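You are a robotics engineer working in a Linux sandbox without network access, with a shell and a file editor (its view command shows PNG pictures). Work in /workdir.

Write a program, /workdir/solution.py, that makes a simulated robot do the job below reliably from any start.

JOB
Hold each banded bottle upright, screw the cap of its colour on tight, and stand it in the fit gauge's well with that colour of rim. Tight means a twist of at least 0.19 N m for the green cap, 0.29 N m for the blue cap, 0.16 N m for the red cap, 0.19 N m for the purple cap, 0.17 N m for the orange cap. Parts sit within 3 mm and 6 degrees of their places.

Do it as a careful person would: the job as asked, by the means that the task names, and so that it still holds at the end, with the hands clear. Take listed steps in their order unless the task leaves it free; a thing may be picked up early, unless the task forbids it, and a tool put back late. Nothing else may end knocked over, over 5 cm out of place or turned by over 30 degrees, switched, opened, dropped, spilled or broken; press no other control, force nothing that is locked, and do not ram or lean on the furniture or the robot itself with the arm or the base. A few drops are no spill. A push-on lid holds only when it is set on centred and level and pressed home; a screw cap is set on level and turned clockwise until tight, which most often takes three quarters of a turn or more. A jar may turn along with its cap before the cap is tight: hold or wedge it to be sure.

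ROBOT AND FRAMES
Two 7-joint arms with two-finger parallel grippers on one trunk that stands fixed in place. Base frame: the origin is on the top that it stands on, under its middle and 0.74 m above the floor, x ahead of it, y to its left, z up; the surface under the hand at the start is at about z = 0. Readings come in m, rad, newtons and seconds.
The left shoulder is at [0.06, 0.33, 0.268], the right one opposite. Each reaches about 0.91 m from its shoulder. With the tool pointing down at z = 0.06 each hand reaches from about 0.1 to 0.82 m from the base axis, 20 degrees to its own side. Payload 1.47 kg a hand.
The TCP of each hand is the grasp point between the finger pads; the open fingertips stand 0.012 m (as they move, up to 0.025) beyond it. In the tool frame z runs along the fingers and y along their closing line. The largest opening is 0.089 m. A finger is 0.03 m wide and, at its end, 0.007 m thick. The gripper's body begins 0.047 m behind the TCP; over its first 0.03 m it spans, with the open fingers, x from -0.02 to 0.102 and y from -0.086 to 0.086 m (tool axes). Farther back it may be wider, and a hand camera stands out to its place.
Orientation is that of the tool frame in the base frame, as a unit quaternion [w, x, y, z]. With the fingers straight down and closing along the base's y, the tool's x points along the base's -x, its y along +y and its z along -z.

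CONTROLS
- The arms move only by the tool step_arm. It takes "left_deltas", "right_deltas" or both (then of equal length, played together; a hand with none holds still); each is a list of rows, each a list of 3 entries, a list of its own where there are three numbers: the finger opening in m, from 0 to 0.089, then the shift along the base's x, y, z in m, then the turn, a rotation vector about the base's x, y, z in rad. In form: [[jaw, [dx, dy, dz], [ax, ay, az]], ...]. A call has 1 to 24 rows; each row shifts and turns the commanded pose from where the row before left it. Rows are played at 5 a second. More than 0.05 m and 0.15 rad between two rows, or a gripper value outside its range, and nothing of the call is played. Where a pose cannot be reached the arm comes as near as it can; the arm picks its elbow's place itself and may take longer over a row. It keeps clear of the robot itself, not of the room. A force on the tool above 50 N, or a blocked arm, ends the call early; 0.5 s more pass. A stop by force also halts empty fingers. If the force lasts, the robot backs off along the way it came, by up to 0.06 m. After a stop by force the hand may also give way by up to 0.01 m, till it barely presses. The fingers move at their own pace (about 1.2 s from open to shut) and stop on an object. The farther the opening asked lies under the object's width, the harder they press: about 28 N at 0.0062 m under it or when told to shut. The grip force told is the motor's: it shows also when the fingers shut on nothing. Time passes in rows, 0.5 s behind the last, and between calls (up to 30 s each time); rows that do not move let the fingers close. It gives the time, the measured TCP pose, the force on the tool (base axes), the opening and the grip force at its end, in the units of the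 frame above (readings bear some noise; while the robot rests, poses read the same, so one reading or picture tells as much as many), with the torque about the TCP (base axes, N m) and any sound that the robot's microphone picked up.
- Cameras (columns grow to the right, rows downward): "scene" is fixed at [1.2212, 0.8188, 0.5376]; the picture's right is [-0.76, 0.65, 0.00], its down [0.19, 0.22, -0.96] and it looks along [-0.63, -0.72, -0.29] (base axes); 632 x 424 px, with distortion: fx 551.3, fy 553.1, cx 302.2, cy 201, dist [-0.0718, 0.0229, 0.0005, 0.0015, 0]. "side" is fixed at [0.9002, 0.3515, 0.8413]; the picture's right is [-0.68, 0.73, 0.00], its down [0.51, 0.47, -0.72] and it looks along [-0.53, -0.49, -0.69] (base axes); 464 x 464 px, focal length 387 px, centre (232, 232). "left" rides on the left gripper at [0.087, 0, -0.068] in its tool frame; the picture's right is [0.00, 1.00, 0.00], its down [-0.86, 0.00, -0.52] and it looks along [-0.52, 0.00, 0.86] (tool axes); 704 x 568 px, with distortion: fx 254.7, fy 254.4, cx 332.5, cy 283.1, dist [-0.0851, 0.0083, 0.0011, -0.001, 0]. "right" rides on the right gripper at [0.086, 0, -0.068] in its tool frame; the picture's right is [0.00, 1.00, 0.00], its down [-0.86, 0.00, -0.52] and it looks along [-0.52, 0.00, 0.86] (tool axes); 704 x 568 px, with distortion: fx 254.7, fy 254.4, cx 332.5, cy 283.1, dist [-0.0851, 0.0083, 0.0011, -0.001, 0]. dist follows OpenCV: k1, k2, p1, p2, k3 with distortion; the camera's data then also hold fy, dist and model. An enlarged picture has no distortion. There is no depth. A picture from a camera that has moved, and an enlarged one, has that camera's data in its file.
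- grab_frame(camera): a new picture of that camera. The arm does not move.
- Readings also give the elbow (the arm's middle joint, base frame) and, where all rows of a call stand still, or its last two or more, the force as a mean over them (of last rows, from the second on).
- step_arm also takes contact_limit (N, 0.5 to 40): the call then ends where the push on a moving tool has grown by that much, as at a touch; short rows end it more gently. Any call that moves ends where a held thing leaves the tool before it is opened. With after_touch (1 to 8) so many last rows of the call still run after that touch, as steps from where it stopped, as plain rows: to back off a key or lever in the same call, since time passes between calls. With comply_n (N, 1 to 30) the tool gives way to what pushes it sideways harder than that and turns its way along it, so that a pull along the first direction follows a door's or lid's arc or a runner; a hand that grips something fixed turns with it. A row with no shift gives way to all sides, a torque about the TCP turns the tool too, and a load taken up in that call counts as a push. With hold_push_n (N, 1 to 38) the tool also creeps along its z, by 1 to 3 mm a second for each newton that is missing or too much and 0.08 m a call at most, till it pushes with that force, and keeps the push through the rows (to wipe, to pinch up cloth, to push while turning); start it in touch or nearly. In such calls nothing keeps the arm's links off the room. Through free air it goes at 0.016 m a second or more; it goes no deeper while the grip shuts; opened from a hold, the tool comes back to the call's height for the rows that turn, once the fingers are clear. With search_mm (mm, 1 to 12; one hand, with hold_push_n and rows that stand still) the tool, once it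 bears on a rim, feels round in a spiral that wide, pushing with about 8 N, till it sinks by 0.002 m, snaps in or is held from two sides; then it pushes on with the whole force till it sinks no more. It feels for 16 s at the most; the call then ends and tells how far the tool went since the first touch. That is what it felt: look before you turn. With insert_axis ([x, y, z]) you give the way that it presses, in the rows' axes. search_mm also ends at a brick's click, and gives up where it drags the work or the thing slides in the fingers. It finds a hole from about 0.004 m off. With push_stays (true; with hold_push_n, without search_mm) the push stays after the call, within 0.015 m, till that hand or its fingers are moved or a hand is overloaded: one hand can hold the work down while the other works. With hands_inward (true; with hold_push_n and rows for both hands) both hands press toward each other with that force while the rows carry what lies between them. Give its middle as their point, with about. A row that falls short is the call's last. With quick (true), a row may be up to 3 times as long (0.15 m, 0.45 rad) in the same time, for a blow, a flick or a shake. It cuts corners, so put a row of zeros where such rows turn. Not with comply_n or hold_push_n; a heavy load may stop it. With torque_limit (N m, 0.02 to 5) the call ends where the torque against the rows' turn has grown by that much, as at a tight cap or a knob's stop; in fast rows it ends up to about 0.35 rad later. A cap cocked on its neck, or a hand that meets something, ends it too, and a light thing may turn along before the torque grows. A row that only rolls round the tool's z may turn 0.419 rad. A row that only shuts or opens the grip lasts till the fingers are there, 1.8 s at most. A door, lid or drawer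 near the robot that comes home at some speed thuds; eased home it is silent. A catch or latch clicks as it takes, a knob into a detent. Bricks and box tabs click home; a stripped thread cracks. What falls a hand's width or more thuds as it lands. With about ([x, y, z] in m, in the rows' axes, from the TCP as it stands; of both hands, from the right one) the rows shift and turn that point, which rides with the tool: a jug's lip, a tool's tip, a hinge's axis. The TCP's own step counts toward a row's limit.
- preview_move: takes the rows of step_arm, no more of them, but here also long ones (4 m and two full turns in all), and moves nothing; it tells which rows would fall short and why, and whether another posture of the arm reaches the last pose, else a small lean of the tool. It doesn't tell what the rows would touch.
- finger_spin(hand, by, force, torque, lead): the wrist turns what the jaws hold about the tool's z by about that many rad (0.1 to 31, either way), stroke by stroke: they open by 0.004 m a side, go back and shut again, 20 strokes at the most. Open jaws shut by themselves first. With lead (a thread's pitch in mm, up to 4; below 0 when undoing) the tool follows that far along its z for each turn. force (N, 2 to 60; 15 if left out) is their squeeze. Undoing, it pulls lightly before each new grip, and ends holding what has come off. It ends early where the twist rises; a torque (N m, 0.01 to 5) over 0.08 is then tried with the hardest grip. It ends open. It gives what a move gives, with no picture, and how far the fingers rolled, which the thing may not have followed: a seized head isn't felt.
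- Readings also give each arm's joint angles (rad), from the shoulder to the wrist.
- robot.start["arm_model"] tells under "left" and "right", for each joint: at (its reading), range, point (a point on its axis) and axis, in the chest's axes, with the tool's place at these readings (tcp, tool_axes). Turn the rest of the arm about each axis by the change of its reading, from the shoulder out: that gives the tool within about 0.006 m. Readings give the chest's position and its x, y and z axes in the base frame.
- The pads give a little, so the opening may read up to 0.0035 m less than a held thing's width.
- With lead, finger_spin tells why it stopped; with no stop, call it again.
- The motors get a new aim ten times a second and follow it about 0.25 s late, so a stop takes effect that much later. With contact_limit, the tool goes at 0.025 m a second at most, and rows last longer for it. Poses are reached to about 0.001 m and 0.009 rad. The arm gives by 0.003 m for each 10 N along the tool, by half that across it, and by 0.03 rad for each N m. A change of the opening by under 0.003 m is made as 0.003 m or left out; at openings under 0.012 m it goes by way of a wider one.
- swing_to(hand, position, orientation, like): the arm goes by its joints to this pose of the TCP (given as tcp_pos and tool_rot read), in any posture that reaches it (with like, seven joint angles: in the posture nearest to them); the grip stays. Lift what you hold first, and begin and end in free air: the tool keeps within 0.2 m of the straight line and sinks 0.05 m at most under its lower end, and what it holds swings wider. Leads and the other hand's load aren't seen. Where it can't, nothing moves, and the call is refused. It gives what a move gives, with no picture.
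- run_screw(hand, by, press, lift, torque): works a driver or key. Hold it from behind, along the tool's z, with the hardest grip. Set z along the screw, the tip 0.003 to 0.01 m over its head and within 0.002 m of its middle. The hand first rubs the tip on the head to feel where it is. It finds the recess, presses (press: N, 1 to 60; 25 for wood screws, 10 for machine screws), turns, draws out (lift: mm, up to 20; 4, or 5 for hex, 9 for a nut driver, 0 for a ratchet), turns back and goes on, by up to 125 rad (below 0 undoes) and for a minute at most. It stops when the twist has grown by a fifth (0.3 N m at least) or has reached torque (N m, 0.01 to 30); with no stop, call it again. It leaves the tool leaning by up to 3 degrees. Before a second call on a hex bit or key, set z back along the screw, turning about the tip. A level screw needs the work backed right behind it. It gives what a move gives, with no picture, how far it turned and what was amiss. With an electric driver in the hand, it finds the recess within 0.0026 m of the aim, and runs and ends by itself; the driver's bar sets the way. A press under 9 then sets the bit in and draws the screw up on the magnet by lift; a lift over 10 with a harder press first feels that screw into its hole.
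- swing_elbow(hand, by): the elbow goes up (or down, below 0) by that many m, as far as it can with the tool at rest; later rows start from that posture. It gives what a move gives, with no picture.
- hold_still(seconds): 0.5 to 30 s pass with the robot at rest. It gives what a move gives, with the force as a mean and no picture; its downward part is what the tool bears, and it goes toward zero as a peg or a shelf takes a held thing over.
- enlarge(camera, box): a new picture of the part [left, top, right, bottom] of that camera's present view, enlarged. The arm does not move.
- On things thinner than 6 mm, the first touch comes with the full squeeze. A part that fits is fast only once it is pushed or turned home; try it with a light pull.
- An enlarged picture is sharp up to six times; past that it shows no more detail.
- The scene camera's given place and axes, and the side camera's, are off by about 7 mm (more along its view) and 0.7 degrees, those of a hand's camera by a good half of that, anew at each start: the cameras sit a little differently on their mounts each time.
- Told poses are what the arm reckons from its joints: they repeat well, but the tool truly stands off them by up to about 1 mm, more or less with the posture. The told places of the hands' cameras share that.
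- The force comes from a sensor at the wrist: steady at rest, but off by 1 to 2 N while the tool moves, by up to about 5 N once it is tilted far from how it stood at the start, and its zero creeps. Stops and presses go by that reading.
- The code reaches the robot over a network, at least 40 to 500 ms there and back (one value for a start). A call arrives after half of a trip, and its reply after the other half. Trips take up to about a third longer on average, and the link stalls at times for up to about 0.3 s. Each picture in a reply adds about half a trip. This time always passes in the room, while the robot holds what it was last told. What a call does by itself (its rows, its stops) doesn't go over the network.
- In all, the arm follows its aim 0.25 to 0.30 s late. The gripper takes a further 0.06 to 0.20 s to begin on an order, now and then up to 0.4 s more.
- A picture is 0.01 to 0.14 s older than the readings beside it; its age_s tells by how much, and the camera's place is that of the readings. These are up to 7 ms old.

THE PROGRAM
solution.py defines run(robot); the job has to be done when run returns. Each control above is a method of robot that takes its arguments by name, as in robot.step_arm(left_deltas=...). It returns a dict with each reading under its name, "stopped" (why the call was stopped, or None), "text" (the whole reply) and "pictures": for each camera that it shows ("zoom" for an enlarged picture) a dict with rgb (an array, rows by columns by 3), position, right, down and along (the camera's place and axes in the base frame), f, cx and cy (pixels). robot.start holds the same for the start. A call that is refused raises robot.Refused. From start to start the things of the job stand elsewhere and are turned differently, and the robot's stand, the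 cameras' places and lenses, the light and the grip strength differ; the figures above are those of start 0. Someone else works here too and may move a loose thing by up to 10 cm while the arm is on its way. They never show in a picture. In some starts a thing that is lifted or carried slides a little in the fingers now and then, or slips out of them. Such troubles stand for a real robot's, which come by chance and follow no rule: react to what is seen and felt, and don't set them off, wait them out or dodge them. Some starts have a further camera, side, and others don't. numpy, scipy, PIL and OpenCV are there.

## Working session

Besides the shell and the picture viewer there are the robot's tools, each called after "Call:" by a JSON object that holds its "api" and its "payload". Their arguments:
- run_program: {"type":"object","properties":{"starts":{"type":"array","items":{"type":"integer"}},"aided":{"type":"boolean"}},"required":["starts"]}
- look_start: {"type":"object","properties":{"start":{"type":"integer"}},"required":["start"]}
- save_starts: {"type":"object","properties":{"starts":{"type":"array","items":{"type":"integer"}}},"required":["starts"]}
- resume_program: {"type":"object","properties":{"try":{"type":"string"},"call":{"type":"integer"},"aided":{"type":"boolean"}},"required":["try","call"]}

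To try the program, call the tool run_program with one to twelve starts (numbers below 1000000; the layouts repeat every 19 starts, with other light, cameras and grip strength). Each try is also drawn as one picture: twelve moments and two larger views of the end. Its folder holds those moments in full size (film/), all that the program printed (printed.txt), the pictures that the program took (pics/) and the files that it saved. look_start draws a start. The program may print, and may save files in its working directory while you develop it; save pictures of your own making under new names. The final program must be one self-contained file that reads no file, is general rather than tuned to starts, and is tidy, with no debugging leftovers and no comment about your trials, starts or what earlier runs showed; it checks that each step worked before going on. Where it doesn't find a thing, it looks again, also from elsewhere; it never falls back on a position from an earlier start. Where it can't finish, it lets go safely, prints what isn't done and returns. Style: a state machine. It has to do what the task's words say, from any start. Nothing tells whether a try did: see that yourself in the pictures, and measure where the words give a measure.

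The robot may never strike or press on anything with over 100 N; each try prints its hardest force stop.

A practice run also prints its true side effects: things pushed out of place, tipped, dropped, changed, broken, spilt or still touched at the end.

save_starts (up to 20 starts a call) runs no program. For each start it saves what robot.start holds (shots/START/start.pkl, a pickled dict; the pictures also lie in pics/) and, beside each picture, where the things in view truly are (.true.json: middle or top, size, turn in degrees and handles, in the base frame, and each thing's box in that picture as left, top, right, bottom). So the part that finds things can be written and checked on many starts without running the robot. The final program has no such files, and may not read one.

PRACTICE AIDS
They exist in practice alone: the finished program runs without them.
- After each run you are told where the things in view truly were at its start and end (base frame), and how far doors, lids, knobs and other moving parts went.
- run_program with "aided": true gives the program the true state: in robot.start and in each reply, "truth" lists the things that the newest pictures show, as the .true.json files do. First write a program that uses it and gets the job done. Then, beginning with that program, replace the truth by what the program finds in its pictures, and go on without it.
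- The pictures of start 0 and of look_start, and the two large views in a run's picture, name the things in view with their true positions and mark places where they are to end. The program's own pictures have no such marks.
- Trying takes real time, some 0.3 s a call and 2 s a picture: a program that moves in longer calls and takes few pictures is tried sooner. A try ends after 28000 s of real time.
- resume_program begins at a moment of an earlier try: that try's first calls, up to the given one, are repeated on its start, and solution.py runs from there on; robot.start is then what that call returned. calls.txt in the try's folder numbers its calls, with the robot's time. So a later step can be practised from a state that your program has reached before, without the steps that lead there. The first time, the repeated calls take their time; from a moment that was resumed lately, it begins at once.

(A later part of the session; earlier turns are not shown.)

View /workdir/v/m1.png

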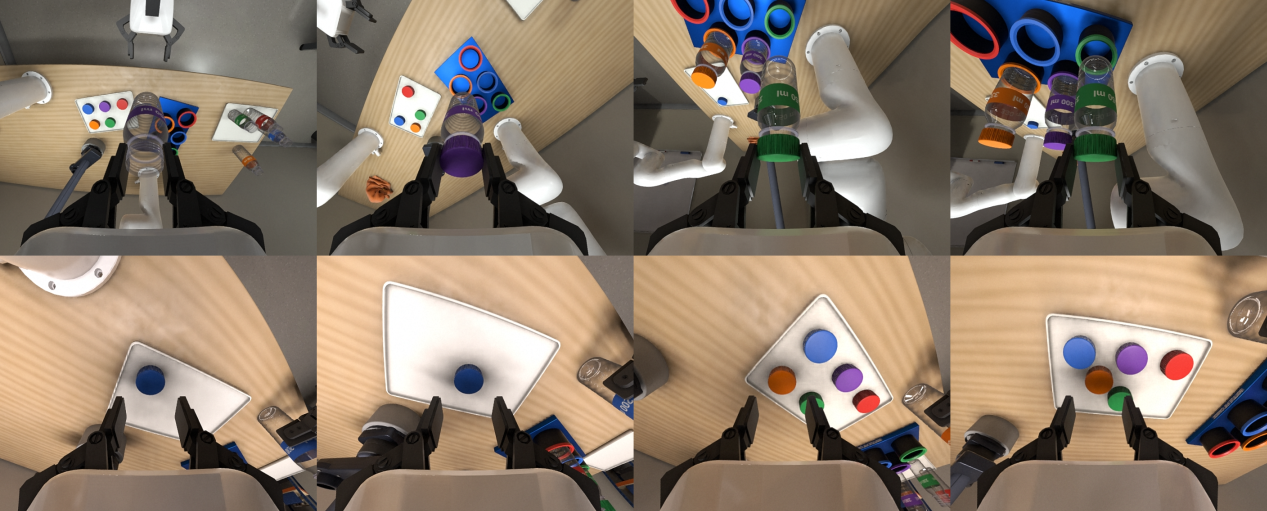

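View /workdir/v/m2.png

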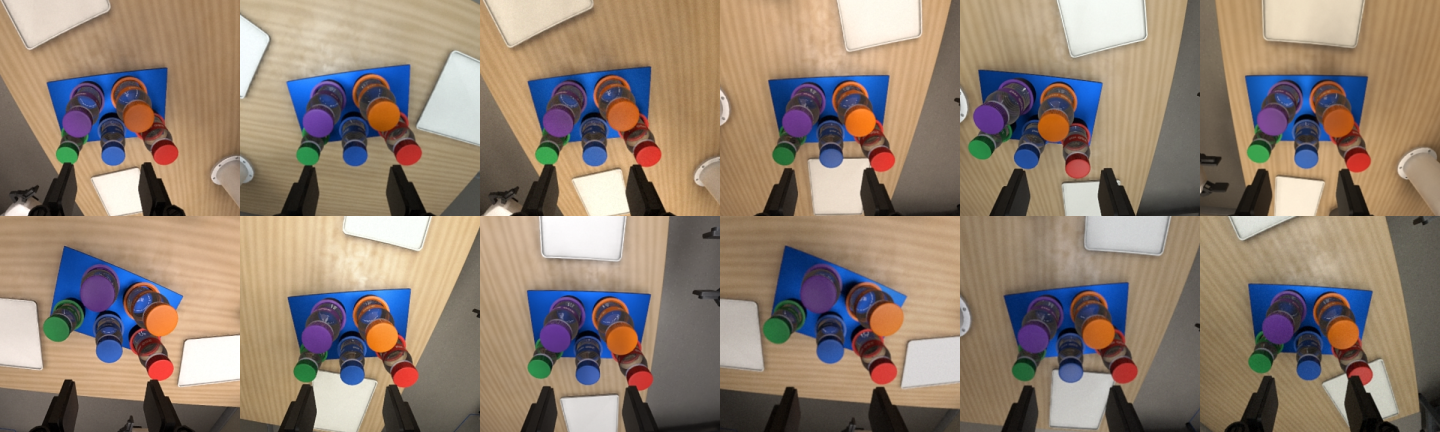

